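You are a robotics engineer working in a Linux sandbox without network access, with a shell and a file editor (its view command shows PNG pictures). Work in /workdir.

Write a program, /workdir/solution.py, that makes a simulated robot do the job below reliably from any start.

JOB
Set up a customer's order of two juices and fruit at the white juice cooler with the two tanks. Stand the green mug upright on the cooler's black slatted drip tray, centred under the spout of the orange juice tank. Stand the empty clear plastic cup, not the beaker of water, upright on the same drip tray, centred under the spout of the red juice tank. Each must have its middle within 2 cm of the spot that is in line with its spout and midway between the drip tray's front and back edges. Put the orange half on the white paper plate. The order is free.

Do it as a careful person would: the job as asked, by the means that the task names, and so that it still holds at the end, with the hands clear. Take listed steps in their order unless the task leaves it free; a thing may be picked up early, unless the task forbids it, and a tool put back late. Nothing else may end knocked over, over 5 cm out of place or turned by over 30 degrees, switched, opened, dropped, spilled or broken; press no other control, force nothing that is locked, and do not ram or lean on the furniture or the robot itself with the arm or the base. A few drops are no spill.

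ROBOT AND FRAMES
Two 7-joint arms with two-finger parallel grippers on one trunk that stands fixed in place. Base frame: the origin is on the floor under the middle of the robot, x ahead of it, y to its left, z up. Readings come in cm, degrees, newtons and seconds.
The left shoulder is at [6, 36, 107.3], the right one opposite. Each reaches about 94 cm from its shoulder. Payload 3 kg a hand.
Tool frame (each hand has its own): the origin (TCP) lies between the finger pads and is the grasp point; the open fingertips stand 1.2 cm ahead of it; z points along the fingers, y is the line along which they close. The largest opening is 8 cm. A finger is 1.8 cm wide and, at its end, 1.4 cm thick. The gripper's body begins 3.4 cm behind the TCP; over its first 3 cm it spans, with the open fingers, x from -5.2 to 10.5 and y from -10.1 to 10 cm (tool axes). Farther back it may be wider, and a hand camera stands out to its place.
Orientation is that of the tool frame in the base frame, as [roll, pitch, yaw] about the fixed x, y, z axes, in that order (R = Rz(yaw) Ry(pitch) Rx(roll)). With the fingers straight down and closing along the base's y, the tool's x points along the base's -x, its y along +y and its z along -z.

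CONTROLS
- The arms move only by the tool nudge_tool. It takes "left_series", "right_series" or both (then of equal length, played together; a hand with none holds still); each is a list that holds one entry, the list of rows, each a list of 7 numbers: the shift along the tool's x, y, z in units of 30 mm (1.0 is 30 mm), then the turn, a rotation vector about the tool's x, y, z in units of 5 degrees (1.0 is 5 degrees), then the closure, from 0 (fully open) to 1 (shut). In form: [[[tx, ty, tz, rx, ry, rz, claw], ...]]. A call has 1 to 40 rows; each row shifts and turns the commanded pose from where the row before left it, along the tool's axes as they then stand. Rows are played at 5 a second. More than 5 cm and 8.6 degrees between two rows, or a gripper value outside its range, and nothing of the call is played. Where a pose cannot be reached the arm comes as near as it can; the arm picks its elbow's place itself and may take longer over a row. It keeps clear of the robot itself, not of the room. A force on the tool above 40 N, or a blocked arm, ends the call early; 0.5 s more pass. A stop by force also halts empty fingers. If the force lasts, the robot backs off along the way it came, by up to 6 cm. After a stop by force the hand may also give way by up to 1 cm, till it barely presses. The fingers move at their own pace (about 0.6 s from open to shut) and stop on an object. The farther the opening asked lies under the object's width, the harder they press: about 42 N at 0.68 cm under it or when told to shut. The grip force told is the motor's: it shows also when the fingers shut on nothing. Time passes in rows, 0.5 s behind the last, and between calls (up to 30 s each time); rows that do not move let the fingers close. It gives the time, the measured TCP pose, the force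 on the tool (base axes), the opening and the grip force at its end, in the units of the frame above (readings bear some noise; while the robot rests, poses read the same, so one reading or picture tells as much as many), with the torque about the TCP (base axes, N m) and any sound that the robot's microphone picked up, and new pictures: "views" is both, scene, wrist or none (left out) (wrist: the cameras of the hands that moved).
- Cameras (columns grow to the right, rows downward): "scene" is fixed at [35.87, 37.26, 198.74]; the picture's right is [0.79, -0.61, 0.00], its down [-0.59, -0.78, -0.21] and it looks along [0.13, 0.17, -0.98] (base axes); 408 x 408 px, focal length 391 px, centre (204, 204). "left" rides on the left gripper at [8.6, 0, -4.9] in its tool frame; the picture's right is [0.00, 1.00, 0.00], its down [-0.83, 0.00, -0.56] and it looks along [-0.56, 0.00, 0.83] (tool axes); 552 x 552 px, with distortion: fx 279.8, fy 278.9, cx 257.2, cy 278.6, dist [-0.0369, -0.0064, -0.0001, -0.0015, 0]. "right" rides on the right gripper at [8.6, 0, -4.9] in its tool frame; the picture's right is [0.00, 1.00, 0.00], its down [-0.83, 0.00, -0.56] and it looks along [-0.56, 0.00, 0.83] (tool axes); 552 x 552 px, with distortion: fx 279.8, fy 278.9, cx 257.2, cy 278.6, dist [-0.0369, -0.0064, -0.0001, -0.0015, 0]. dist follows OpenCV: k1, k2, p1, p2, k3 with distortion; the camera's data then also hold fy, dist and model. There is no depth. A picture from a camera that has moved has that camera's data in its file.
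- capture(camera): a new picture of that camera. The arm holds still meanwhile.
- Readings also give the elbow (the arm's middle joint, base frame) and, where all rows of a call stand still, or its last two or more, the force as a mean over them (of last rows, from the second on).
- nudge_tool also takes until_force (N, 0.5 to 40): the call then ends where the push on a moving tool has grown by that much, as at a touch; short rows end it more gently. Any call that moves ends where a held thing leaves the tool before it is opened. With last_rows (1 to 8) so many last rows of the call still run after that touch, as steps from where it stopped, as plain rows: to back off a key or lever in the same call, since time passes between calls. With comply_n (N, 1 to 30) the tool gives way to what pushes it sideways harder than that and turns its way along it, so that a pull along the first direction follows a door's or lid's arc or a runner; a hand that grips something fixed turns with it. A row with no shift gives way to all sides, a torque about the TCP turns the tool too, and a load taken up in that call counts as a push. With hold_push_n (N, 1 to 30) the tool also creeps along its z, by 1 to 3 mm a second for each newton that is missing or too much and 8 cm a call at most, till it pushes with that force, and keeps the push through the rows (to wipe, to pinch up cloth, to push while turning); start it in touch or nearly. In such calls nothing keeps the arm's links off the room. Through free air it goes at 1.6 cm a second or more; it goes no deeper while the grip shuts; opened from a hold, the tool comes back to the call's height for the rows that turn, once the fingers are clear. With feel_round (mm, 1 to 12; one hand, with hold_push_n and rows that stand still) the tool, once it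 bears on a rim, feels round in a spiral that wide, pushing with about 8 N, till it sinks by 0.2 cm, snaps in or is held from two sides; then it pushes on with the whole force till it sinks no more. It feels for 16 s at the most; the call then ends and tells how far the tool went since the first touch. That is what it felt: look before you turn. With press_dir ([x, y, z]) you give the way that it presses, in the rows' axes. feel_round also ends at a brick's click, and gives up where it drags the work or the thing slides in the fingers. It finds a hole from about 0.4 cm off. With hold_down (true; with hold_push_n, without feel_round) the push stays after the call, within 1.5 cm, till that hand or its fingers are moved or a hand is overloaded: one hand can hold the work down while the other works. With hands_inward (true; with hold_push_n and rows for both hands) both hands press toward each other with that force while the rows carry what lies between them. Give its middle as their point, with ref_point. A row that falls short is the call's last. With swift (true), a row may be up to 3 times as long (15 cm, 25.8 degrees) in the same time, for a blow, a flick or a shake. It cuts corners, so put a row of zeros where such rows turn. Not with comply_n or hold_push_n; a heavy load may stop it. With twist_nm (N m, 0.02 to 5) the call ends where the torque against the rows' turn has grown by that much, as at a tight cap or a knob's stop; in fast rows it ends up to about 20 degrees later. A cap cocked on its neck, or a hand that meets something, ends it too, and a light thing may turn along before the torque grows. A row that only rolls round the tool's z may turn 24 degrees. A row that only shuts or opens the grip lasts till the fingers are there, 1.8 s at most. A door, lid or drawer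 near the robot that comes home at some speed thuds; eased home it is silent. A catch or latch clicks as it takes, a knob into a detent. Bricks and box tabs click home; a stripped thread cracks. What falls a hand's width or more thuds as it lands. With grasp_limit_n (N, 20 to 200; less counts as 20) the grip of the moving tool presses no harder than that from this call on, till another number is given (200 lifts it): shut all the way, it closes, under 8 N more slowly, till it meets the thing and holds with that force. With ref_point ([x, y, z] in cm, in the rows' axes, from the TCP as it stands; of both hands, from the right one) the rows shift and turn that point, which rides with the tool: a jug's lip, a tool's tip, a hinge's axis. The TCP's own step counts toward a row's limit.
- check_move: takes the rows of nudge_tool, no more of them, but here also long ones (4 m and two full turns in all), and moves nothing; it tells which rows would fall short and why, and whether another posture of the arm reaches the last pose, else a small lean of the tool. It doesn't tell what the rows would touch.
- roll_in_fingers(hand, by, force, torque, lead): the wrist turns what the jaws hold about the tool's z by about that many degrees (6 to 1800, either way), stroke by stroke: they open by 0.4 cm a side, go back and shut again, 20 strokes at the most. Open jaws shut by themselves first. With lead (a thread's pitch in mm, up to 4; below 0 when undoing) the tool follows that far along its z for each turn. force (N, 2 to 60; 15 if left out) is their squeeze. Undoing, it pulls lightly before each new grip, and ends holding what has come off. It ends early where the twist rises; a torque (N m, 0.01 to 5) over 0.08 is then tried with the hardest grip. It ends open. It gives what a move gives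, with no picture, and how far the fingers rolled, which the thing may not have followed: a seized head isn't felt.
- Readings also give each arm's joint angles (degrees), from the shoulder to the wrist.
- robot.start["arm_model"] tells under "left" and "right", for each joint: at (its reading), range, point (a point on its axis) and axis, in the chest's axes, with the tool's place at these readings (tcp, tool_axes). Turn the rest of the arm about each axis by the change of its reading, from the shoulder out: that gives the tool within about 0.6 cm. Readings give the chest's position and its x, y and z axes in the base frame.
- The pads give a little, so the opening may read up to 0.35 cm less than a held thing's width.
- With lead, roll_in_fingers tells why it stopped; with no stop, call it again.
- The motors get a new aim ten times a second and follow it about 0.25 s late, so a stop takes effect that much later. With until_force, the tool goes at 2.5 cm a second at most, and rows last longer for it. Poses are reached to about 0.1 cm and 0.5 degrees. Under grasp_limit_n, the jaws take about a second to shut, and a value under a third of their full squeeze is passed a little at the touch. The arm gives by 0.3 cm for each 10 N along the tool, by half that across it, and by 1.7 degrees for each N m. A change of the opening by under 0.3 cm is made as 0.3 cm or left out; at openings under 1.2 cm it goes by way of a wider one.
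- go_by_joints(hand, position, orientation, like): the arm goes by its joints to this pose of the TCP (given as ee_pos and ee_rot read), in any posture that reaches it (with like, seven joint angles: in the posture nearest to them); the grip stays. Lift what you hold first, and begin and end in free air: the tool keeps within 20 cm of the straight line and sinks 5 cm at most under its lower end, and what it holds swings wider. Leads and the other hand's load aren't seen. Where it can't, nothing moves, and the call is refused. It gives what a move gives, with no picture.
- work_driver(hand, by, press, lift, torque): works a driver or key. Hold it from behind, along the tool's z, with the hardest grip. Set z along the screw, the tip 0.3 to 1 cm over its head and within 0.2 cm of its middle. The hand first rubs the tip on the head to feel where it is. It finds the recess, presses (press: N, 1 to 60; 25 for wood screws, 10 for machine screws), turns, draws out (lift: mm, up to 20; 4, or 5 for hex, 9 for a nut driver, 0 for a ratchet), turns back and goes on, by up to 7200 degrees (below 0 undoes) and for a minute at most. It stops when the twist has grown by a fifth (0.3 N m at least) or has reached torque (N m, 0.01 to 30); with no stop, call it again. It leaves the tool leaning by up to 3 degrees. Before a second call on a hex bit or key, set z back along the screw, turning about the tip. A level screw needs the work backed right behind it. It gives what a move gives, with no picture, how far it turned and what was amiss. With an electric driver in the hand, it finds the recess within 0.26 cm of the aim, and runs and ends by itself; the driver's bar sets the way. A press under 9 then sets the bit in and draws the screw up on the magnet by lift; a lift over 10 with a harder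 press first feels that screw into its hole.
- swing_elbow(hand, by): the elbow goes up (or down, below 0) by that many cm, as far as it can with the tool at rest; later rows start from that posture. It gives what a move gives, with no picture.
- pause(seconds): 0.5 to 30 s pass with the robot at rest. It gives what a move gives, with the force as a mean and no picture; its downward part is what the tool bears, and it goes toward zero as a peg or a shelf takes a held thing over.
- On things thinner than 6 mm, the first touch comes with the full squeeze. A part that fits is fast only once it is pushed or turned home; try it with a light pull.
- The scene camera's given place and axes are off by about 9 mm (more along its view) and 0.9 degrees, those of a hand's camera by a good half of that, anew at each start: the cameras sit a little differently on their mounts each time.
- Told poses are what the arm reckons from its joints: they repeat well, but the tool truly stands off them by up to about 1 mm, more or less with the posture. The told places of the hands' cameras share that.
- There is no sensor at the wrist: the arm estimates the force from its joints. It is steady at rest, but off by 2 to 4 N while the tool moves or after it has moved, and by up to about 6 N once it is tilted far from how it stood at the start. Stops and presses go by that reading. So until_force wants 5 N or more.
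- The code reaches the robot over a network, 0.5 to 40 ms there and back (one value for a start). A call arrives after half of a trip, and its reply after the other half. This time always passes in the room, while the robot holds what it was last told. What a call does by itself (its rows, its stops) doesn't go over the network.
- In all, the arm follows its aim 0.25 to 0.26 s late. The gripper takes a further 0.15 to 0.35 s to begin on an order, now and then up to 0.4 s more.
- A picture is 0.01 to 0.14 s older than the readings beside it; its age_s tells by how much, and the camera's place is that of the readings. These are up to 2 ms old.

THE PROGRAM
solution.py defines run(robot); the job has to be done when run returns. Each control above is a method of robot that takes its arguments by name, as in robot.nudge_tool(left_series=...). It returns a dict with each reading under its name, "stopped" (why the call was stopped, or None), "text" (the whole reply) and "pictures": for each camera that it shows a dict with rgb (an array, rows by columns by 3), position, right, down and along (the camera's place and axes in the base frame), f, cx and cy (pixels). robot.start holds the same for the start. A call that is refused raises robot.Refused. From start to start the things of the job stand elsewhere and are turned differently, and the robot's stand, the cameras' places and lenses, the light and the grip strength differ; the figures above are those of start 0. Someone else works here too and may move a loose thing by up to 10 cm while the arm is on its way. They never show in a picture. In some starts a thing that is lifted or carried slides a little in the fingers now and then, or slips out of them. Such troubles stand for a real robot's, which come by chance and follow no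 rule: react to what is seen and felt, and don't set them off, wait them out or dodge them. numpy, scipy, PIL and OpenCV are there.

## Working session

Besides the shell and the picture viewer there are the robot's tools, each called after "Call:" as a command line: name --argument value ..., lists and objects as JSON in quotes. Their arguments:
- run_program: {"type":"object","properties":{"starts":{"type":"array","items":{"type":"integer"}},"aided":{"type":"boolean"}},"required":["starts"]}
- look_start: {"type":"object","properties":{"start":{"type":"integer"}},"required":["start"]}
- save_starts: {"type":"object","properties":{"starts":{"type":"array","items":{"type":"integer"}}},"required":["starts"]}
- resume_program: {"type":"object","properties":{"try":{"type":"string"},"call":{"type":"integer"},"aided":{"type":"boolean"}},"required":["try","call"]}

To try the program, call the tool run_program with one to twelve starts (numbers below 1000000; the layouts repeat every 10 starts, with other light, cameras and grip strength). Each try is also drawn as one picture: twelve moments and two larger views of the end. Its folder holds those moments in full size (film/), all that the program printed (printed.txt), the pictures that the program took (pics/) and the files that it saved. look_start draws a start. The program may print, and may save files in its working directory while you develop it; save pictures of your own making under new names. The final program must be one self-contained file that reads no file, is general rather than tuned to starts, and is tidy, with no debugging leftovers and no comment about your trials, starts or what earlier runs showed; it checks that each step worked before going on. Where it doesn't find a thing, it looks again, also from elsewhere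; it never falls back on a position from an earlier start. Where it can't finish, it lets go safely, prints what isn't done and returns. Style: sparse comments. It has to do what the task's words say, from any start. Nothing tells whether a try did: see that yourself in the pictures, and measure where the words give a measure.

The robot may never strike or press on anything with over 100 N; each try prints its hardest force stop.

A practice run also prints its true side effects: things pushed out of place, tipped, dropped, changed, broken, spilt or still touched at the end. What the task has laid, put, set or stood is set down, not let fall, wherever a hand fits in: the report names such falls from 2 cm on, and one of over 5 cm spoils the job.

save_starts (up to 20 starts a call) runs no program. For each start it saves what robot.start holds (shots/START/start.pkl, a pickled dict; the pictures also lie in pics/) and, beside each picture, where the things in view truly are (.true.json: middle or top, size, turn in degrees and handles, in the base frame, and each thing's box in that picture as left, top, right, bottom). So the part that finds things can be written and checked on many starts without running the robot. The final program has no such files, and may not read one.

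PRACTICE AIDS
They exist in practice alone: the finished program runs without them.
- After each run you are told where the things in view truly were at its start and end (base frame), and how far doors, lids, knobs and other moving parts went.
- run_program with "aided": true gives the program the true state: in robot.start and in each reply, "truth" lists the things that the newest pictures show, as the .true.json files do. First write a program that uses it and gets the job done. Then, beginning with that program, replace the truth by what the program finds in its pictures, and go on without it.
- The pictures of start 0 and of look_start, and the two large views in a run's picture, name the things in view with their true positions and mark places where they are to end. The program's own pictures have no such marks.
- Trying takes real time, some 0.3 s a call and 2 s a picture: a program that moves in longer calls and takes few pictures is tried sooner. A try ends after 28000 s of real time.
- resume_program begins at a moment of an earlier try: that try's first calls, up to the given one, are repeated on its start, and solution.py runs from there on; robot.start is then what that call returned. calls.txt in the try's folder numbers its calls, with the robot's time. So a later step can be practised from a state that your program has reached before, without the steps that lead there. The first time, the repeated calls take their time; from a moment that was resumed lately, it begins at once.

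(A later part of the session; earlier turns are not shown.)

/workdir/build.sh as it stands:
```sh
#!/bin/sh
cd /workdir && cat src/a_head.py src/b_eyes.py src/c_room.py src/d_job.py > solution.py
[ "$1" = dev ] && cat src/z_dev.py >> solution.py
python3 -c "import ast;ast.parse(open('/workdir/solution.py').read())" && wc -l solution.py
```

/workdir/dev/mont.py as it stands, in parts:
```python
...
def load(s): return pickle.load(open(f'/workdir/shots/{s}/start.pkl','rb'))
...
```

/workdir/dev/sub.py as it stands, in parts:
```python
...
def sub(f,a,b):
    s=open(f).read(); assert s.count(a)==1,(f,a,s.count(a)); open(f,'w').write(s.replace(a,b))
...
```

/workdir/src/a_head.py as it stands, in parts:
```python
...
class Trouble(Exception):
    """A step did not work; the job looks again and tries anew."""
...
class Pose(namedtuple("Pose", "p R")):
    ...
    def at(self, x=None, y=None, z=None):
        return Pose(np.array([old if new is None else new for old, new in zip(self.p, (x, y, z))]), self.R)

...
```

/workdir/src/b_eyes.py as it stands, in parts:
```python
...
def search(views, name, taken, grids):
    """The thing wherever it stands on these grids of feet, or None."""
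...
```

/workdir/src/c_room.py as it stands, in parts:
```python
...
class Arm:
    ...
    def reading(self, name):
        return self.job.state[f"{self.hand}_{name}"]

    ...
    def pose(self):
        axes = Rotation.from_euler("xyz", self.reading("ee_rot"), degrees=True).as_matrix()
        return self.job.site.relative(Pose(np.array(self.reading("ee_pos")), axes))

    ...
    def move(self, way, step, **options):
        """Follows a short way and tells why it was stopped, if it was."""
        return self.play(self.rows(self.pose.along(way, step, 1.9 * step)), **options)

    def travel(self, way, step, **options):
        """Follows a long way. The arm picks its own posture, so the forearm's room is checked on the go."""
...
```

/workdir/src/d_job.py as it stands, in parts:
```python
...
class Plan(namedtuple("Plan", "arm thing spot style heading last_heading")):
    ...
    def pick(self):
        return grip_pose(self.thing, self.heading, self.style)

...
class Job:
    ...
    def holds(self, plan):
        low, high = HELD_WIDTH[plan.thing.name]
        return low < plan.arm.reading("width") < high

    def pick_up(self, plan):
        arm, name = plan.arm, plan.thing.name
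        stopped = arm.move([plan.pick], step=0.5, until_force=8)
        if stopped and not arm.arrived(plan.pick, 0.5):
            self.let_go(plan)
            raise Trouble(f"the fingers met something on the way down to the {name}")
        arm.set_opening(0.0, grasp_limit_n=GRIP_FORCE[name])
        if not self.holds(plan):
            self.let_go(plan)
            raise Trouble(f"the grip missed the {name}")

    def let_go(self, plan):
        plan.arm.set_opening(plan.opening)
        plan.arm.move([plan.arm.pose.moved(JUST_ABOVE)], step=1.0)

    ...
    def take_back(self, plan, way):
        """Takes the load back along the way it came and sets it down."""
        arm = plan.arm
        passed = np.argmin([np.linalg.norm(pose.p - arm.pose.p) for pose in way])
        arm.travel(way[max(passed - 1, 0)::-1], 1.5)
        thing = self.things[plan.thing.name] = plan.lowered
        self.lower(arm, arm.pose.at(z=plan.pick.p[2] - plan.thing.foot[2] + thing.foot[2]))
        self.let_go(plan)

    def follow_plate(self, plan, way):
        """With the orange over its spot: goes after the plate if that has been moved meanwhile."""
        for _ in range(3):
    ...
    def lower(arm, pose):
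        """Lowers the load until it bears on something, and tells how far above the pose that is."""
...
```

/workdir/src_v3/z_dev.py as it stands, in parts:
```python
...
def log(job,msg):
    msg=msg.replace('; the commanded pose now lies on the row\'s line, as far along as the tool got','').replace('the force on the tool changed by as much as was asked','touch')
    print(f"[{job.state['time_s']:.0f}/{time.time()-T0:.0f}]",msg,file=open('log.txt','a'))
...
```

```bash
cd /workdir; cat src/b_eyes.py; cat src/z_dev.py
```

```text
# ---------------------------------------------------------------- pictures

def blurred(image, sigma):
    return cv2.GaussianBlur(image, (0, 0), sigma)


def sample(layer, pixels):
    flat = np.resize(pixels.astype(np.float32).reshape(-1, 2), (pixels.size // 2048 + 1, 1024, 2))
    values = cv2.remap(layer, flat, None, cv2.INTER_LINEAR, borderMode=cv2.BORDER_REPLICATE)
    return values.reshape(-1, *layer.shape[2:])[:pixels.size // 2].reshape(*pixels.shape[:-1], *layer.shape[2:])


def normals_of(line):
    """Unit vectors across a run of pixels."""
    along = np.gradient(line, axis=-2)
    return along[..., ::-1] * (1, -1) / (np.linalg.norm(along, axis=-1, keepdims=True) + 1e-9)


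def polish(score, guess, scales):
    """Climbs to the nearest maximum of `score`."""
    simplex = np.vstack([guess, guess + np.diag(scales)])
    best = optimize.minimize(lambda values: -score(values), guess, method="Nelder-Mead",
                             options=dict(initial_simplex=simplex, xatol=0.01, fatol=1e-4))
    return best.x, -best.fun


class View:
    """A picture with its camera's lens and its pose in the given frame."""

    def __init__(self, picture, frame):
        self.rgb = picture["rgb"].astype(np.float32)
        self.shade = np.log(self.rgb.mean(axis=2) + 8)
        axes = np.column_stack([picture[key] for key in ("right", "down", "along")])
        self.camera = frame.relative(Pose(np.array(picture["position"]), axes))
        self.focus = np.array([picture["f"], picture.get("fy", picture["f"])])
        self.centre = np.array([picture["cx"], picture["cy"]])
        self.lens = picture.get("dist", np.zeros(5))
        self.free = np.zeros(self.shade.shape, np.float32)
        self.free[3:-3, 3:-3] = 1

    def image_of(self, local):
        k1, k2, p1, p2, k3 = self.lens
        depth = np.maximum(local[..., 2], 0.01)
        x, y = np.clip(local[..., 0] / depth, -9, 9), np.clip(local[..., 1] / depth, -9, 9)
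        square = np.minimum(x * x + y * y, 2.5)
        radial = 1 + square * (k1 + square * (k2 + square * k3))
        bent = np.stack([x * radial + 2 * p1 * x * y + p2 * (square + 2 * x * x),
                         y * radial + 2 * p2 * x * y + p1 * (square + 2 * y * y)], axis=-1)
        return bent * self.focus + self.centre

    def pixels(self, points):
        return self.image_of(self.camera.into(points))

    def sees(self, points):
        return sample(self.free, self.pixels(points)) > 0.5

    def behind_cooler(self, points):
        sights = np.linspace(self.camera.p, points, 30)[:-2]
        return np.any([((sights > low) & (sights < high)).all(axis=-1) for low, high in COOLER_BOXES], axis=(0, 1))

    def grain(self):
        """How the edges and lines run at each pixel, as a doubled angle; faint ones count nearly in full."""
        dy, dx = np.gradient(blurred(self.shade, 0.85))
        noise = np.percentile(dx * dx + dy * dy, 35)
        tensor = blurred(np.dstack([dx * dx - dy * dy, 2 * dx * dy, dx * dx + dy * dy]), 1.4)
        return tensor[..., :2] / (tensor[..., 2:] + noise) * self.free[..., None]

    def tints(self):
        cast = np.median((self.rgb + 8) / np.exp(self.shade)[..., None], axis=(0, 1))
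        red, green, blue = np.moveaxis(blurred(self.rgb, 0.8) / cast, 2, 0)
        orange = np.minimum((red - blue) / (red + 10) - 0.4, (red - green) / (red + 10) - 0.15)
        return {"mug": np.clip(((green - np.maximum(red, blue)) / (green + 10) - 0.12) / 0.15, 0, 1),
                "orange": np.clip(orange / 0.15, 0, 1), "water": np.log((blue + 8) / (red + 8))}

    def follows(self, line):
        """How well the picture's edges follow each run of points."""
        at = self.pixels(line)
        x, y = np.moveaxis(normals_of(at), -1, 0)
        grain = sample(self.grain, at)
        return (grain[..., 0] * (x * x - y * y) + grain[..., 1] * 2 * x * y).mean(axis=-1)

    def shows(self, layer, points):
        return sample(layer * self.free, self.pixels(points)).mean(axis=-1)

    def beside(self, points, margin):
        """0 where these points' hull shows, and `margin` pixels round it; else 1."""
        outline = cv2.convexHull(self.pixels(points).reshape(-1, 2).round().astype(np.int32))
        mask = cv2.fillConvexPoly(np.ones_like(self.free), outline, 0)
        return cv2.polylines(mask, [outline], True, 0, 2 * margin + 1)

    def mask_hand(self, pose, opening):
        for part in [*finger_parts(opening), box_points((-3, -5.5, -3.4), (2.9, 5.5, -3.0))]:
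            self.free *= self.beside(pose.out(part), 4)


def camera_fix(view, pose, opening):
    """How a hand's camera really sits on its mount, from where the dark finger pads show, and how well that fits."""
    inner, outer = opening / 2 + 0.35, opening / 2 + 1.02
    corners = np.array([(0.96, inner, 0.85), (0.96, outer, 0.85), (0.96, outer, -0.61),
                        (-0.96, outer, -0.61), (-0.96, inner, -0.61)])
    pad = np.vstack([np.linspace(a, b, count + 2)[1:-1] for a, b, count in zip(corners, corners[1:], (4, 10, 10, 4))])
    pads = view.camera.into(pose.out(np.stack([pad, pad[::-1] * (1, -1, 1)])))
    across = normals_of(view.image_of(pads))

    def contrast(shade, local, reach):
        at = view.image_of(local)
        step = sample(shade, at + reach * across) - sample(shade, at - reach * across)
        return np.tanh(step / 0.8).mean(axis=-1)

    shifts = lattice(*[np.arange(-1.8, 1.81, 0.15)] * 3).reshape(-1, 1, 1, 3)
    rough = contrast(blurred(view.shade, 2), pads - shifts, 4.0).min(axis=-1)
    shade = blurred(view.shade, 1)
    values, fit = polish(lambda v: contrast(shade, Pose(v[:3], about_z(v[3])).into(pads), 1.5).mean(),
                         np.r_[shifts[rough.argmax()].ravel(), 0.0], (0.08, 0.08, 0.08, 0.4))
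    return Pose(values[:3], about_z(values[3])), fit


# ---------------------------------------------------------------- finding the cooler

def find_tray(views):
    """The cooler's frame, roughly, from the slats of its drip tray; None if they don't show."""
    cell = 0.25
    plane = lattice(np.arange(15, 125, cell), np.arange(-100, 100, cell), [TRAY_Z])[:, :, 0]
    ripples = []
    for view in views:
        shade = sample(view.shade, view.pixels(plane))
        ripples.append(np.clip(shade - blurred(shade, 2), -0.15, 0.15) * view.sees(plane))
    window = lattice(*[np.arange(-24.0, 25)] * 2, [0])[:, :, 0]
    best = (0.3, None)
    for heading in np.arange(-85.0, 86, 5):
        phase = (2 * np.pi / SLAT_PITCH * plane @ toward(heading + 90)).astype(np.float32)
        wave = np.dstack([np.cos(phase), np.sin(phase)])
        echoes = [blurred(ripple[..., None] * wave, 5)[::4, ::4] for ripple in ripples]
        strength = np.linalg.norm(echoes, axis=-1).max(axis=0)
        beyond = (np.abs(window @ about_z(heading))[..., :2] - TRAY_HALF).max(axis=2)
        inside, around = beyond < -0.7, (beyond > 0.7) & (beyond < 4)
        fit = cv2.filter2D(np.tanh(strength / 0.03), -1, inside / inside.sum() - around / around.sum())
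        if fit.max() > best[0]:
            best = fit.max(), Pose(plane[::4, ::4].reshape(-1, 3)[fit.argmax()] * (1, 1, 0), about_z(heading))
    return best[1]


def cooler_edges(spread):
    """Pairs of points on the dark and the light side of the tray's and the paddles' edges."""
    back, side = TRAY_HALF
    edges = [((back, -16, TRAY_Z), (back, 16, TRAY_Z), (0.4, 0, 0)),
             ((-back, -16, TRAY_Z), (-back, 16, TRAY_Z), (0.3, 0, 0))]
    for sign in (1, -1):
        y = sign * spread
        edges += [((-4, sign * side, TRAY_Z), (4, sign * side, TRAY_Z), (0, sign * 0.35, 0)),
                  ((PADDLE_X, y - 0.7, PADDLE_Z), (PADDLE_X, y + 0.7, PADDLE_Z), (0, 0, -0.4))]
        edges += [((PADDLE_X, y + flank, PADDLE_Z + 0.5), (PADDLE_X, y + flank, PADDLE_Z + 3), (0, lighter, 0))
                  for flank, lighter in ((1.1, 0.4), (-1.1, -0.4))]
    return np.array([[np.linspace(a, b, 8) + way * np.array(lighter) for a, b, lighter in edges] for way in (-1, 1)])


def fit_cooler(view):
    """From a view of its front: the cooler's frame and the y of each juice's spout, or None."""
    def contrast(shade, points):
        values = sample(shade, view.pixels(points))
        return np.tanh((values[..., 1, :, :] - values[..., 0, :, :]) / 0.5).mean(axis=(-1, -2))

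    def frame(values):
        return Pose(np.array([values[0], values[1], 0.0]), about_z(values[2]))

    shade, shifts = blurred(view.shade, 1), lattice(*[np.arange(-6, 6.1, 0.3)] * 2, [0]).reshape(-1, 1, 1, 1, 3)
    fits = []
    for turn in np.arange(-7.5, 7.6, 1.5):
        rough = contrast(shade, cooler_edges(SPOUT_SPREAD) @ about_z(turn).T + shifts)
        fits.append(polish(lambda v: contrast(shade, frame(v).out(cooler_edges(v[3]))),
                           np.r_[shifts[rough.argmax()].ravel()[:2], turn, SPOUT_SPREAD], (0.15, 0.15, 0.7, 0.15)))
    values, fit = max(fits, key=lambda found: found[1])
    site, yellowness = frame(values), {}
    for y in (values[3], -values[3]):
        tank = site.out(box_points((1, y - 5, 110.5), (1, y + 5, 114)))
        if fit < 0.65 or not view.sees(tank).any():
            return None
        red, green, blue = np.median(sample(view.rgb, view.pixels(tank[view.sees(tank)])), axis=0)
        yellowness[y] = (green - blue) / (red + 1)
    if max(yellowness.values()) - min(yellowness.values()) < 0.08:
        return None
    return site, dict(zip(("red", "orange"), sorted(yellowness, key=yellowness.get)))


# ---------------------------------------------------------------- finding the things

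def arc(feet, radius, height, middle, half, count):
    angles = np.asarray(middle)[..., None] + half * (np.arange(count) * 2 + 1 - count) / count
    return feet[:, None] + radius * toward(angles) + height * UP


def wall_outline(view, feet, low, high, height):
    """The two side lines of an upright cone, and the bearing and half the width of the wall that shows."""
    eye = view.camera.p - feet
    facing = bearing(eye.T)
    half = np.degrees(np.arccos(np.minimum((low + (high - low) * eye[:, 2] / height) / np.hypot(*eye[:, :2].T), 1)))
    part = np.linspace(0.15, 0.9, 6)[:, None]
    sides = [feet[:, None] + (low + (high - low) * part) * toward(facing + way * half)[:, None] + height * part * UP
             for way in (1, -1)]
    return sides, facing, half


def vessel_fit(view, feet, low, high, height):
    sides = wall_outline(view, feet, low, high, height)[0]
    return 0.7 * view.follows(arc(feet, high, height, 0.0, 180, 28)) + 0.15 * sum(map(view.follows, sides))


def cup_fit(view, feet):
    """A faint rim and sides. From low down the base tells more than the rim; on the tray the cup lightens the slots."""
    _, height, ring = KINDS["cup"]
    edges = vessel_fit(view, feet, CUP_BASE, ring, height)
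    sides, facing, half = wall_outline(view, feet, CUP_BASE, ring, height)
    if feet[0, 2] < TRAY_Z - 1:
        if view.camera.p[2] > COUNTER_Z + height + 15:
            return edges
        base = view.follows(arc(feet, CUP_BASE, 0.0, facing, 75, 10))
        return 0.5 * edges + 0.1 * sum(map(view.follows, sides)) + 0.3 * base
    pitch = int(SLAT_PITCH * view.focus[0] / np.linalg.norm(feet.mean(axis=0) - view.camera.p)) | 1
    slots = cv2.morphologyEx(blurred(view.shade, 0.7), cv2.MORPH_OPEN, np.ones((pitch, pitch)))

    def lightness(out):
        line = np.hstack([arc(feet, CUP_BASE + out, 0.0, facing, 75, 8),
                          arc(feet, CUP_BASE + 0.2 + out, 2.0, facing, 2 * half[:, None], 2)])
        return sample(slots, view.pixels(line))

    return 0.6 * edges + 0.55 * np.tanh((lightness(-0.5) - lightness(0.5)) / 0.4).mean(axis=-1)


def beaker_fit(view, feet):
    """A taller clear vessel with a water surface that is bluer than what is round it."""
    _, height, ring = KINDS["beaker"]
    facing, blue = bearing((view.camera.p - feet).T), view.tints["water"]
    wall = np.hstack([arc(feet, CUP_BASE, z, facing, 60, 4) for z in (3.0, 5.5)])
    surface, around = (view.shows(blue, arc(feet, radius, WATER_LEVEL, 0.0, 180, 8)) for radius in (2.4, 5.0))
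    water = np.tanh((surface - np.maximum(view.shows(blue, wall), around)) / 0.04)
    level = view.follows(arc(feet, 3.3, WATER_LEVEL, 0.0, 180, 20))
    base = view.follows(arc(feet, CUP_BASE, 0.0, facing, 75, 8))
    return 0.5 * vessel_fit(view, feet, CUP_BASE, ring, height) + 0.25 * level + 0.2 * base + 0.25 * water


def mug_fit(view, feet):
    """A rim over a green wall, with no green inside it."""
    radius, height, _ = KINDS["mug"]
    facing, green = bearing((view.camera.p - feet).T), view.tints["mug"]
    wall = np.hstack([arc(feet, radius, z, facing, 60, 5) for z in (3.0, 7.5)])
    colour = view.shows(green, wall) - view.shows(green, arc(feet, 2.6, height, 0.0, 180, 8))
    return 0.5 * vessel_fit(view, feet, radius - 0.2, radius, height) + 0.5 * colour


def plate_fit(view, feet):
    """A rim that is lighter inside than outside, but for where the steel glares."""
    _, height, ring = KINDS["plate"]
    rim = arc(feet, ring, height, 0.0, 180, 32)
    seen = view.sees(rim)
    inside, outside = (sample(view.shade, view.pixels(arc(feet, ring + way, height, 0.0, 180, 32)))
                       for way in (-0.6, 0.6))
    lighter = np.tanh((inside - outside) / 0.15)
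    lighter = (np.maximum(lighter, -0.4 * lighter) * seen).mean(axis=-1)
    return (view.follows(rim) + lighter) / 2 / np.maximum(seen.mean(axis=-1), 0.45)


def dome_outline(view, feet, radius):
    sight = feet - view.camera.p
    span = np.linalg.norm(sight, axis=1)[:, None, None]
    sight = sight[:, None] / span
    level = np.cross(sight, UP)
    level /= np.linalg.norm(level, axis=-1, keepdims=True) + 1e-9
    around = toward(np.arange(0, 360, 18.0))
    ball = around[:, :1] * level + around[:, 1:2] * np.cross(level, sight)
    ball = ball * np.sqrt(np.maximum(1 - (radius / span) ** 2, 0)) - sight * radius / span
    base = around[:, :1] * level + around[:, 1:2] * np.cross(UP, level)
    return feet[:, None] + radius * np.where(ball[..., 2:] > 0, ball, base)


def orange_fit(view, feet):
    """Orange inside a dome's outline and not around it."""
    shows = [view.shows(view.tints["orange"], dome_outline(view, feet, KINDS["orange"].radius * scale))
             for scale in (0.5, 0.85, 0.97, 1.05, 1.2)]
    return sum(shows[:3]) / 3 - sum(shows[3:]) / 2


FITS = {"plate": plate_fit, "orange": orange_fit, "mug": mug_fit, "beaker": beaker_fit, "cup": cup_fit}
FOUND = {"plate": 0.48, "orange": 0.35, "mug": 0.45, "beaker": 0.3, "cup": 0.45}
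SURE = {"plate": 0.5, "orange": 0.55, "mug": 0.72, "cup": 0.5}
COUNTER_GRID = lattice(np.arange(COUNTER_EDGE, 54, 0.4), np.arange(21, 102, 0.4), [COUNTER_Z])[:, :, 0]
TRAY_GRID = lattice(np.arange(-5, 3, 0.4), np.arange(-18, 18, 0.4), [TRAY_Z])[:, :, 0]


def fit_map(view, name, feet, taken):
    """The fit at each of these feet that no other thing has taken, and the share of the thing that would show there."""
    flat, kind = feet.reshape(-1, 3), KINDS[name]
    share = view.sees(arc(flat, kind.radius, kind.height, 0.0, 180, 12)).mean(axis=1)
    share[share < 0.3] = 0
    for other in taken:
        apart = np.linalg.norm((flat - other.foot)[:, :2], axis=1) - kind.radius - other.kind.radius
        if name == "beaker":
            share[apart < 0.5] = 0
        elif "plate" not in (name, other.name):
            share[apart < -1.5] = 0
    fit = np.zeros(len(flat))
    if share.any():
        fit[share > 0] = FITS[name](view, flat[share > 0])
    return fit.reshape(feet.shape[:-1]), share.reshape(feet.shape[:-1])


def agreed_map(views, name, feet, taken):
    """The fit over several views; the near ones count most."""
    total, weight = 0.0, 0.25
    for view in views:
        fit, share = fit_map(view, name, feet, taken)
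        share = share * np.minimum(45 / np.linalg.norm(feet - view.camera.p, axis=-1), 1.2) ** 3
        total, weight = total + ndimage.maximum_filter(fit * share, 3), weight + ndimage.maximum_filter(share, 3)
    return blurred(total / weight, 0.6)


def search(views, name, taken, grids):
    """The thing wherever it stands on these grids of feet, or None."""
    best = (FOUND[name], None)
    for feet in grids:
        score = agreed_map(views, name, feet, taken)
        if name == "cup" and feet is COUNTER_GRID:
            score[ndimage.maximum_filter(agreed_map(views, "beaker", feet, taken), 9) > score - 0.1] = 0
        if score.max() > best[0]:
            best = score.max(), feet.reshape(-1, 3)[score.argmax()]
    if best[1] is None:
        return None
    return mug_at(views, best[1]) if name == "mug" else Thing(name, best[1])


def pinpoint(view, thing, reach, taken):
    """The thing as one close view shows it, within `reach` of where it should be, or None."""
    name, offsets = thing.name, np.arange(-reach, reach + 0.01, 0.25)
    around = thing.foot + lattice(offsets, offsets, [0]).reshape(-1, 3)
    on_tray = (np.abs(around[:, :2]) < TRAY_HALF).all(axis=1)
    on_counter = (around[:, 0] > COUNTER_EDGE) & (around[:, 1] > TRAY_HALF[1] + 2)
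    best = (SURE[name], None)
    for feet, z in ((around[on_tray], TRAY_Z), (around[on_counter], COUNTER_Z)):
        feet[:, 2] = z
        fit = fit_map(view, name, feet, taken)[0] if len(feet) else np.zeros(1)
        if fit.max() > best[0] - 0.15:
            guess = feet[fit.argmax(), :2]
            place, top = polish(lambda xy: FITS[name](view, np.array([[*xy, z]]))[0], guess, (0.1, 0.1))
            if top > best[0]:
                best = top, np.array([*place, z])
    if best[1] is None:
        return None
    return mug_at([view], best[1], thing) if name == "mug" else Thing(name, best[1])


def mug_at(views, foot, known=None):
    """The mug with its handle where green shows beside its body; where none does, as it was known."""
    bearings = np.arange(-180.0, 180, 5)
    loop = foot + toward(bearings)[:, None] * HANDLE_LOOP[:, :1] + HANDLE_LOOP[:, 1:] * UP
    loop = np.hstack([loop + aside * toward(bearings + 90)[:, None] for aside in (-0.45, 0, 0.45)])
    body, votes = Thing("mug", foot).points(), 0.0
    for view in views:
        green = sample((view.tints["mug"] - 0.25) * view.beside(body, 3) * view.free, view.pixels(loop))
        votes = votes + (green * ~view.behind_cooler(loop)).mean(axis=1)
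    votes = ndimage.gaussian_filter1d(votes, 1.0, mode="wrap")
    if votes.max() > 0.2 or not known:
        return Thing("mug", foot, bearings[votes.argmax()], votes.max() <= 0.2)
    off = angle_between(bearings, known.handle)
    if np.linalg.norm(foot - known.foot) < 2 and votes[off < 15].max() > -0.08:
        return known._replace(foot=foot)
    return Thing("mug", foot, bearings[(votes - 0.002 * off).argmax()], True)


def bare_counter(view):
    """The pixels that show nothing but the steel top: smooth, of its hue and joined to its front strip."""
    top = box_points((COUNTER_EDGE + 1, 21, COUNTER_Z), (56, 112, COUNTER_Z), 3)
    top = top[view.sees(top)]
    if len(top) < 20:
        return np.zeros_like(view.free)
    at = view.pixels(top)
    dy, dx = np.gradient(blurred(view.shade, 1.3))
    slope = np.hypot(dx, dy)
    hue = np.log(blurred(view.rgb, 2) + 8)
    hue -= hue.mean(axis=2, keepdims=True)
    smooth = ((slope < 0.008 + 2 * np.median(sample(slope, at))) & (view.free > view.beside(top, 6))
              & (np.linalg.norm(hue - np.median(sample(hue, at), axis=0), axis=2) < 0.12))
    smooth = ndimage.binary_opening(smooth, iterations=3)
    parts, _ = ndimage.label(smooth)
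    column, row = at[top[:, 0] < max(top[:, 0].min() + 6, 14)].round().astype(int).T
    return ndimage.binary_dilation(np.isin(parts, parts[row, column]) & smooth, iterations=2).astype(np.float32)


import pickle, time, traceback
SHOTS=[]; T0=time.time(); TAG=['start']; TR={}
NAMES={'mug':'mug','clear drink cup':'cup','orange half':'orange','paper plate':'plate'}
def _truth(st):
    for t in st.get('truth',[]) or []: TR[t['name']]=t
def _slim(st): return {k:v for k,v in st.items() if k not in('pictures','truth','text','arm_model')}
def true_thing(job,name):
    t=[v for k,v in TR.items() if NAMES.get(k)==name]
    if not t: return ''
    t=t[0]; c=job.site.into(np.array(t['centre'])); c[2]=t['foot_top_z'][0]; h=None
    if name=='mug': h=t['yaw']-bearing(job.site.R[:,0]); c=c-1.9*toward(h); h=round(h)
    return f" TRUE {c.round(2)} h {h} tilt {t['tilt']}"
def log(job,msg):
    msg=msg.replace('; the commanded pose now lies on the row\'s line, as far along as the tool got','').replace('the force on the tool changed by as much as was asked','touch')
    print(f"[{job.state['time_s']:.0f}/{time.time()-T0:.0f}]",msg,file=open('log.txt','a'))
class Spy:
    def __init__(s,robot): s.r=robot; s.start=robot.start; s.Refused=robot.Refused; s.job=None
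    def __getattr__(s,n): return getattr(s.r,n)
    def capture(s,camera):
        o=s.r.capture(camera=camera); _truth(o); s.keep(o['pictures'][camera],camera); return o
    def keep(s,pic,cam):
        SHOTS.append(dict(pic=dict(pic),cam=cam,tag=TAG[-1],truth=dict(TR),st=_slim(s.job.state),site=tuple(s.job.site),things={k:tuple(v) for k,v in s.job.things.items()}))
    def nudge_tool(s,**k):
        o=s.r.nudge_tool(**k); _truth(o); h='left' if 'left_series' in k else 'right'
        p=s.job.site.into(np.array(o[h+'_ee_pos']))
        snd=[v for kk,v in o.items() if 'sound' in kk or 'heard' in kk]
        log(s.job,f"      {h} {len(k[h+'_series'][0])} rows -> {p.round(1)} w {o[h+'_width']} F {o[h+'_ft_force']} {o['stopped'] or ''} {snd or ''}")
        return o
def desc(job,x):
    if isinstance(x,Plan): return f"<{x.arm.hand} {x.thing.name} {x.thing.foot.round(1)} h {x.thing.handle} {(x.style.tilt,x.style.side,x.style.camera_on_top)}{'s%.1f'%x.style.short if x.style.short else ''} {x.heading}->{x.last_heading}>"
    if isinstance(x,Arm): return x.hand
    if isinstance(x,View): return f"view{len(SHOTS)-1}"
    if isinstance(x,Pose): return f"P{x.p.round(1)}"
    if isinstance(x,np.ndarray): return str(x.round(1))
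    if isinstance(x,(list,tuple)): return f"[{len(x)}]" if len(x)>4 else '('+', '.join(desc(job,y) for y in x)+')'
    if isinstance(x,float): return f"{x:.2f}"
    return str(x)
def wrap(name):
    f=getattr(Job,name)
    def g(job,*a,**k):
        TAG.append(name+' '+(a[0] if a and isinstance(a[0],str) else a[0].thing.name if a and isinstance(a[0],Plan) else '') if name not in('look','park','update') else TAG[-1])
        ind='  '*(len(TAG)-2)
        try: r=f(job,*a,**k)
        except Trouble as e: log(job,f"{ind}{name}{desc(job,a)} TROUBLE {e}"); raise
        finally: TAG.pop()
        extra=''
        if name=='update': extra=f" now {job.things[a[0]].foot.round(2)} h {job.things[a[0]].handle}{'?'*int(job.things[a[0]].guessed)} miss {job.miss(a[0]) if a[0] in ORDER else 0:.2f}"+true_thing(job,a[0])
        if name=='survey':
            extra=' '+'; '.join(f"{n} {t.foot.round(1)} {t.handle}"+true_thing(job,n) for n,t in job.things.items())+' glasses '+' '.join(str(g.foot[:2].round(0)) for g in job.room.glasses)
            pickle.dump((job.room.empty,job.room.filled,job.room.hidden,{k:tuple(t) for k,t in job.things.items()},tuple(job.site),[tuple(g) for g in job.room.glasses]),open('room.pkl','wb'))
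        if name=='find_cooler': extra=f" site {job.site.p.round(1)} {bearing(job.site.R[:,0]):.1f} {job.room.spouts}"
        if name!='park': log(job,f"{ind}{name}{desc(job,a)} -> {desc(job,r)}{extra}")
        return r
    setattr(Job,name,g)
for n in('look','confirm','find_cooler','survey','update','look_for','choose','approach','pick_up','carry','follow_plate','take_back','let_go','transfer'): wrap(n)
_lower=Job.lower
def lower(arm,pose):
    r=_lower(arm,pose); log(arm.job,f"  lower -> {r:.2f}"); return r
Job.lower=staticmethod(lower)
_play=Arm.play
def play(arm,rows,**k):
    way=[arm.pose]
    for r in rows: way.append(way[-1].then(Pose(np.array(r[:3])*3,turned(np.radians(np.array(r[3:6])*5)))))
    P,ok=arm.postures(way[1:]); r=_play(arm,rows,**k); g=arm.job.room.ball_gaps(arm.balls(arm.joints)[:7])
    d=np.abs(P[-1]-arm.joints).max()
    if (d>12 and not r) or g<2.5: log(arm.job,f"      POSTURE off {d:.0f} gap {g:.1f} q {arm.joints.round(0)} pred {P[-1].round(0)} {ok}")
    return r
Arm.play=play
_travel=Arm.travel
def travel(arm,*a,**k):
    r=_travel(arm,*a,**k)
    if r and 'no room' in r: log(arm.job,f"      NOROOM {arm.hand} {arm.joints.round(0)}")
    return r
Arm.travel=travel
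def _swing(s,**k):
    h=k['hand']; o=s.r.swing_elbow(**k); log(s.job,f"      SWING {h} {k['by']:.1f} {s.job.state[h+'_joint angles']} -> {o[h+'_joint angles']} dz {o[h+'_elbow'][2]-s.job.state[h+'_elbow'][2]:.1f} {o['stopped'] or ''}"); return o
Spy.swing_elbow=_swing
def _unw(s,**k):
    o=s.r.go_by_joints(**k); log(s.job,f"      UNWIND {k['hand']} {s.job.state[k['hand']+'_joint angles']} -> {o[k['hand']+'_joint angles']} {o['stopped'] or ''}"); return o
def _chk(s,**k):
    o=s.r.check_move(**k)
    if 'fall short' in o['text']: log(s.job,f"      check {list(k)[0][:5]} {len(list(k.values())[0][0])} rows: {o['text'][:150]}")
    return o
Spy.go_by_joints=_unw; Spy.check_move=_chk
def run(robot):
    spy=Spy(robot); job=Job(spy); spy.job=job; _truth(robot.start)
    for c in robot.start['pictures']: spy.keep(robot.start['pictures'][c],c)
    try:
        try: job.work()
        except Trouble as trouble: print(f"Giving up: {trouble}.")
        job.finish()
        log(job,'END '+' '.join(f"{n} {job.miss(n):.2f}" for n in ORDER))
    except Exception:
        log(job,traceback.format_exc()); raise
    finally:
        pickle.dump(SHOTS,open('shots.pkl','wb'))
```

View /workdir/runs/017_start100/pics/103_left.png

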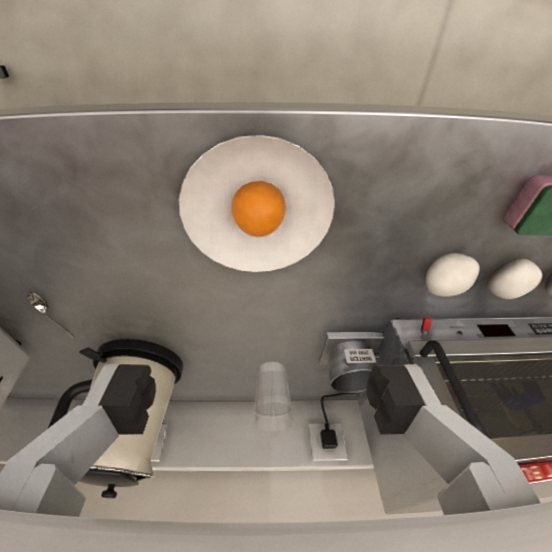

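```bash
cd /workdir; grep -n -B8 -A12 "slipped" runs/017_start104/log.txt | cut -c1-220 | head -70; cat dev/summ.py; for d in runs/01[3-7]*; do [ -f $d/log.txt ] && grep -H "slipped" $d/log.txt | cut -c1-170; done
```

```text
65-[117/312]   pick_up(<left mug [10.9 27.8 80. ] h -85.0 (38, -1, False) -75.0->-45.0>) -> None
66-[117/316]       left 3 rows -> [ 7.5 27.  90.1] w 0.64 F [-2.0, -0.2, -3.0]  
67-[118/341]       left 13 rows -> [-3.6 26.5 90.6] w 0.36 F [-2.1, 0.4, 0.0]  
68-[126/346]       left 10 rows -> [-3.4 22.8 93.2] w 0.0 F [-1.7, -0.3, -0.2] stopped in row 4 (left hand): the held thing left the tool; the commanded pose is now the measured one 
69-[127/350]       left 2 rows -> [-3.4 22.8 95.2] w 0.0 F [-1.4, 0.7, -0.6]  
70-[129/354]       left 3 rows -> [-3.4 22.8 95.2] w 3.6 F [-1.3, 0.6, -0.6]  
71-[130/359]       left 5 rows -> [-3.4 22.8 99.7] w 3.6 F [-1.1, -1.2, -0.1]  
72-[132/359]     let_go(<left mug [10.9 27.8 80. ] h -85.0 (38, -1, False) -75.0->-45.0>) -> None
73:[132/359]   carry(<left mug [10.9 27.8 80. ] h -85.0 (38, -1, False) -75.0->-45.0>, [26]) TROUBLE the mug slipped out of the fingers
74:[132/359] transfer(mug) TROUBLE the mug slipped out of the fingers
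75-[132/367]       left 10 rows -> [ -6.5  24.8 103.2] w 3.6 F [-1.5, -0.6, -0.3]  
76-[135/368]   look([-0.5 24.8 83. ], 0, (10, 25, 0), 28) -> view13
77-[135/368]   update(mug, view13) -> 2.76 now [-0.33 27.53 80.  ] h -90.0 miss 17.94
78-[135/368] look_for(mug) -> None
79-[135/380]       left 10 rows -> [-14.7  61.2 109.9] w 3.6 F [-0.9, -0.1, -0.4]  
80-[139/387]       left 10 rows -> [-23.2  97.7 116.7] w 3.6 F [-1.2, -0.4, -0.6]  
81-[142/390]       left 2 rows -> [-24.9 105.  118.1] w 3.6 F [-1.0, 0.0, -0.6]  
82-[143/399]       UNWIND left [33.7, -63.7, -52.6, 124.8, -46.3, 101.3, 12.1] -> [-46.8, -26.9, -3.4, 129.8, -1.8, 77.1, -29.5] 
83-[147/400]     choose(mug) -> (<right mug [-0.3 27.5 80. ] h -90.0 (30, 1, False) 0.0->15.0>, (P[-13.4  -0.  108.5], P[-2.3 31.  98.9]))
84-[147/402]       right 3 rows -> [-24.5 -31.1 118. ] w 3.58 F [-0.5, -1.0, -0.5]  
85-[148/410]       right 12 rows -> [ -9.7  10.4 105.3] w 3.58 F [-1.1, -0.9, 0.6]  
86-[151/414]       right 6 rows -> [-2.4 31.  98.9] w 3.58 F [-0.1, -1.3, 0.2]  
import sys,glob,re
for d in sorted(glob.glob(f'/workdir/runs/{sys.argv[1]}_*')):
    L=open(d+'/log.txt').read().splitlines(); out=[]
    for l in L:
        m=re.search(r'pick_up\(<(\w)\w+ (\w+) .*?\((\d+), (-?\d), (\w)\w+\)(\S*) (\S+?)\.\d->(\S+?)\.\d>\) ->',l)
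        if m: out.append(f"{m[1]}:{m[2]} {m[3]}/{m[4]}{'T'*(m[5]=='T')} {m[6]} {m[7]}>{m[8]}")
        m=re.search(r'update\((\w+), view(\d+).*?-> (\S+)',l)
        if m and (m[3]=='None' or float(m[3])>1): out.append(f"[{m[1]} v{m[2]} moved {m[3]}]")
        if 'TROUBLE' in l and not re.search(r'transfer\(|look_for\(',l): out.append('!!'+l.split('TROUBLE')[1][:110])
        if 'passed its limit' in l and 'TROUBLE' not in l: out.append('!!FORCE')
        if 'Traceback' in l: out.append('CRASH '+L[-2])
    print(d.split('/')[-1],'|'.join(o for i,o in enumerate(out) if not i or o!=out[i-1]),'posture',[l.split('off')[1].split(' q')[0] for l in L if 'POSTURE' in l][:6],'checks',sum('  check ' in l for l in L),'unw',sum('UNWIND' in l for l in L),'swing',sum('SWING' in l for l in L),'noroom',sum('NOROOM' in l for l in L),L[-1][:60])
runs/014_start57/log.txt:[192/541]   carry(<left orange [26.3 61.8 80. ] h None (0, 0, False) -30.0->-30.0>, [17]) TROUBLE the orange slipped out of the fingers
runs/014_start57/log.txt:[192/541] transfer(orange) TROUBLE the orange slipped out of the fingers
runs/015_start63/log.txt:[136/357]   carry(<left mug [11.8 31.7 80. ] h -95.0 (30, 1, False) 0.0->15.0>, [22]) TROUBLE the mug slipped out of the fingers
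runs/015_start63/log.txt:[136/357] transfer(mug) TROUBLE the mug slipped out of the fingers
runs/015_start63/log.txt:[208/596]   carry(<left orange [19.  43.1 80. ] h None (25, 0, True) -7.5->-7.5>, [22]) TROUBLE the orange slipped out of the fingers
runs/015_start63/log.txt:[208/596] transfer(orange) TROUBLE the orange slipped out of the fingers
runs/017_start104/log.txt:[132/359]   carry(<left mug [10.9 27.8 80. ] h -85.0 (38, -1, False) -75.0->-45.0>, [26]) TROUBLE the mug slipped out of the fingers
runs/017_start104/log.txt:[132/359] transfer(mug) TROUBLE the mug slipped out of the fingers
```

```bash
cd /workdir; cat > dev/widths.py <<'EOF'
import sys,glob,re
for d in sorted(sum([glob.glob(f'/workdir/runs/{p}_*') for p in sys.argv[1:]],[])):
    try: L=open(d+'/log.txt').read().splitlines()
    except Exception: continue
    out=[];cur=None;last=None
    for l in L:
        m=re.search(r'rows -> .*? w (\S+) F',l)
        if m:
            last=m[1]
            if cur is not None: cur.append(m[1]+('!' if 'left the tool' in l else ''))
        m=re.search(r'pick_up\(<\w+ (\w+) .*-> None',l)
        if m: cur=[m[1],last]
        if cur is not None and ('lower ->' in l or 'let_go' in l): out.append(' '.join(cur)); cur=None
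    print(d.split('/')[-1],' | '.join(out))
EOF
python3 dev/widths.py 013 014 015 016 017; grep -l "clear drink cup" shots/0/*.true.json shots/0/pics/*.true.json 2>/dev/null | head -3
```

```text
013_start57 
014_start57 
014_start60 
014_start62 
014_start64 
014_start67 
014_start77 
015_start54 cup 0.47 0.47 0.47 0.47 0.47 0.47 0.47 | mug 0.65 0.65 0.62 0.62 0.65 | orange 6.17 6.08 6.08 6.08 6.08
015_start61 cup 0.48 0.48 0.48 0.48 0.48 | mug 0.64 0.64 0.64 0.64 0.64 0.64 | orange 6.13 6.13 6.13 6.13
015_start63 cup 0.45 0.45 0.45 0.45 0.45 0.45 | mug 0.62 0.62 0.0! 0.0 3.61 3.61 | orange 6.05 6.05 4.62! 2.63 7.95 7.95 | orange 6.05 6.05 6.05 6.05 6.05
015_start64 cup 0.46 0.46 0.46 0.46 0.46 0.46 0.46 | mug 0.63 0.63 0.63 0.63 0.63 | orange 6.11 6.11 6.11 6.11
015_start66 cup 0.5 0.5 0.5 0.5 0.5 0.5 | mug 0.56 0.56 0.56 0.56 0.56 0.56 0.56 | orange 6.17 6.17 6.17 6.17
015_start74 cup 0.48 0.48 0.48 0.48 0.48 0.48 | mug 0.66 0.63 0.63 0.63 0.63 | orange 6.15 6.15 6.15 6.15 6.15
016_start63 cup 0.45 0.45 0.45 0.45 0.45 0.45 0.45 | mug 0.62 0.62 0.62 0.62 0.62 0.62 | orange 6.05 6.05 5.94 5.94 5.94 5.94
016_start65 cup 0.51 0.51 0.51 0.51 0.51 0.51 0.51 | mug 0.59 0.59 0.59 0.59 0.59 0.59 | orange 6.04 6.04 6.04 6.04 6.04 6.04
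016_start68 cup 0.48 0.48 0.48 0.48 0.48 0.48 0.48 | mug 0.56 0.55 0.55 0.55 0.55 0.55 | orange 6.14 5.88 5.88 5.88 5.88
016_start69 cup 0.48 0.48 0.45 0.45 0.45 0.45 0.45 | mug 0.6 0.6 0.6 0.6 0.6 0.6 | orange 6.21 6.21 6.21 6.21 6.21
016_start70 cup 0.48 0.48 0.48 0.48 0.48 0.48 0.48 0.48 0.48 0.48 0.48 0.48 0.48 0.48 0.48 0.48 0.48 0.48 0.48 0.48 0.48 | cup 0.51 0.51 0.51 0.51 0.51 0.51 0.51 | mug 0.6 0.7 0.61 0.61 0.61 0.61 0.61 | orange 6.19 6.17 6.17 6.17 6.17
016_start71 cup 0.44 0.44 0.44 0.44 0.44 0.44 | mug 0.64 0.62 0.62 0.62 0.62 0.62 0.62 0.62 | orange 6.12 6.12 6.12 6.12 6.12
016_start72 cup 0.49 0.49 0.47 0.47 0.47 | mug 0.58 0.56 0.56 0.56 0.56 0.56 0.56 | orange 6.2 6.2 6.2 6.2 6.2
016_start73 cup 0.5 0.5 0.5 0.5 0.5 0.5 0.5 | mug 0.63 0.63 0.63 0.63 0.63 0.63 | orange 6.15 6.15 6.15 6.15 6.15 6.15
017_start100 cup 0.52 0.52 0.52 0.52 0.52 0.52 | mug 0.59 0.59 0.55 0.55 0.55 0.55 0.55 | orange 6.03 5.88 5.77 5.77 5.77 5.77
017_start101 cup 0.47 0.47 0.47 0.47 0.47 0.47 | mug 0.62 0.62 0.62 0.62 0.62 0.62 0.62 0.62 | orange 6.16 6.16 6.16 6.16 6.16 6.16 6.16
017_start102 cup 0.49 0.49 0.49 0.49 0.49 | mug 0.56 0.56 0.56 0.56 0.56 0.56 | orange 6.26 6.23 6.23 6.23 6.23
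017_start103 cup 0.48 0.48 0.48 0.48 0.48 0.48 0.5 | mug 0.62 0.62 0.6 0.6 0.6 0.6 | orange 6.12 6.12 6.12 6.12 6.12 6.12
017_start104 cup 0.49 0.49 0.49 0.49 0.49 0.49 0.49 0.49 0.49 | mug 0.64 0.64 0.36 0.0! 0.0 3.6 3.6 | mug 0.63 0.62 0.62 0.62 0.62 | orange 6.15 6.15 6.06 6.06 6.06 6.08
017_start105 cup 0.49 0.49 0.51 0.51 0.51 0.51 | mug 0.57 0.57 0.57 0.57 0.57 0.57 | orange 6.02 6.02 6.02 6.02 6.02 6.02
017_start106 cup 0.53 0.53 0.51 0.51 0.51 0.51 0.51 0.51 0.51 | mug 0.58 0.58 0.58 0.58 0.58 0.58 0.58 | orange 6.19 6.19 6.19 6.19 6.19
017_start107 cup 0.51 0.51 0.51 0.47 0.47 0.47 0.47 | mug 0.59 0.59 0.59 0.59 0.59 0.59 | orange 6.16 6.16 6.16 6.16 6.16 6.16
017_start108 cup 0.48 0.48 0.48 0.48 0.48 0.48 0.48 0.48 | mug 0.59 0.55 0.55 0.55 0.55 0.55 | orange 6.22 6.22 6.22 6.22 6.22
017_start109 cup 0.5 0.5 0.5 0.5 0.5 0.5 0.5 | mug 0.57 0.57 0.57 0.57 0.57 0.57 | orange 6.09 6.09 6.09 6.09 6.09
shots/0/pics/000_left.true.json
shots/0/pics/000_right.true.json
shots/0/pics/000_scene.true.json
```

```bash
cd /workdir; cat dev/sub.py; cp -r src src_v4; cd dev; python3 - <<'EOF'
from sub import *
sub(D,'''        arm, name = plan.arm, plan.thing.name
        stopped = arm.move(way[:1], 1.0)
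        for aloft, poses in itertools.groupby(way[1:], plan.aloft):
            stopped =''','''        arm, name, gripped = plan.arm, plan.thing.name, plan.arm.reading("width")
        stopped = arm.move(way[:1], 1.0)
        for aloft, poses in itertools.groupby(way[1:], plan.aloft):
            if not stopped and self.holds(plan) and arm.reading("width") < 0.75 * gripped and not plan.aloft(arm.pose):
                self.set_down(plan)
                raise Trouble(f"the {name} is sliding out of the fingers")
            stopped =''')
sub(D,'''        """Takes the load back along the way it came and sets it down."""
        arm = plan.arm
        passed = np.argmin([np.linalg.norm(pose.p - arm.pose.p) for pose in way])
        arm.travel(way[max(passed - 1, 0)::-1], 1.5)
        thing = self.things[plan.thing.name] = plan.lowered
        self.lower(arm, arm.pose.at(z=plan.pick.p[2] - plan.thing.foot[2] + thing.foot[2]))
        self.let_go(plan)
''','''        """Takes the load back along the way it came and sets it down."""
        passed = np.argmin([np.linalg.norm(pose.p - plan.arm.pose.p) for pose in way])
        plan.arm.travel(way[max(passed - 1, 0)::-1], 1.5)
        self.set_down(plan)

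    def set_down(self, plan):
        thing = self.things[plan.thing.name] = plan.lowered
        self.lower(plan.arm, plan.arm.pose.at(z=plan.pick.p[2] - plan.thing.foot[2] + thing.foot[2]))
        self.let_go(plan)
''')
EOF
cd ..; ./build.sh dev; awk 'length>120' src/[a-d]_*.py; python3 - <<'EOF'
import json
for t in json.load(open('/workdir/shots/0/pics/000_scene.true.json')):
    print(t if isinstance(t,str) else (t['name'],t['centre']))
EOF
```

```text
A,B,C,D,Z=['/workdir/src/'+n+'.py' for n in('a_head','b_eyes','c_room','d_job','z_dev')]
def sub(f,a,b):
    s=open(f).read(); assert s.count(a)==1,(f,a,s.count(a)); open(f,'w').write(s.replace(a,b))
def between(f,a,b,new):
    s=open(f).read(); i=s.index(a); j=s.index(b,i); open(f,'w').write(s[:i]+new+s[j:])
1551 solution.py
time_s
things
```

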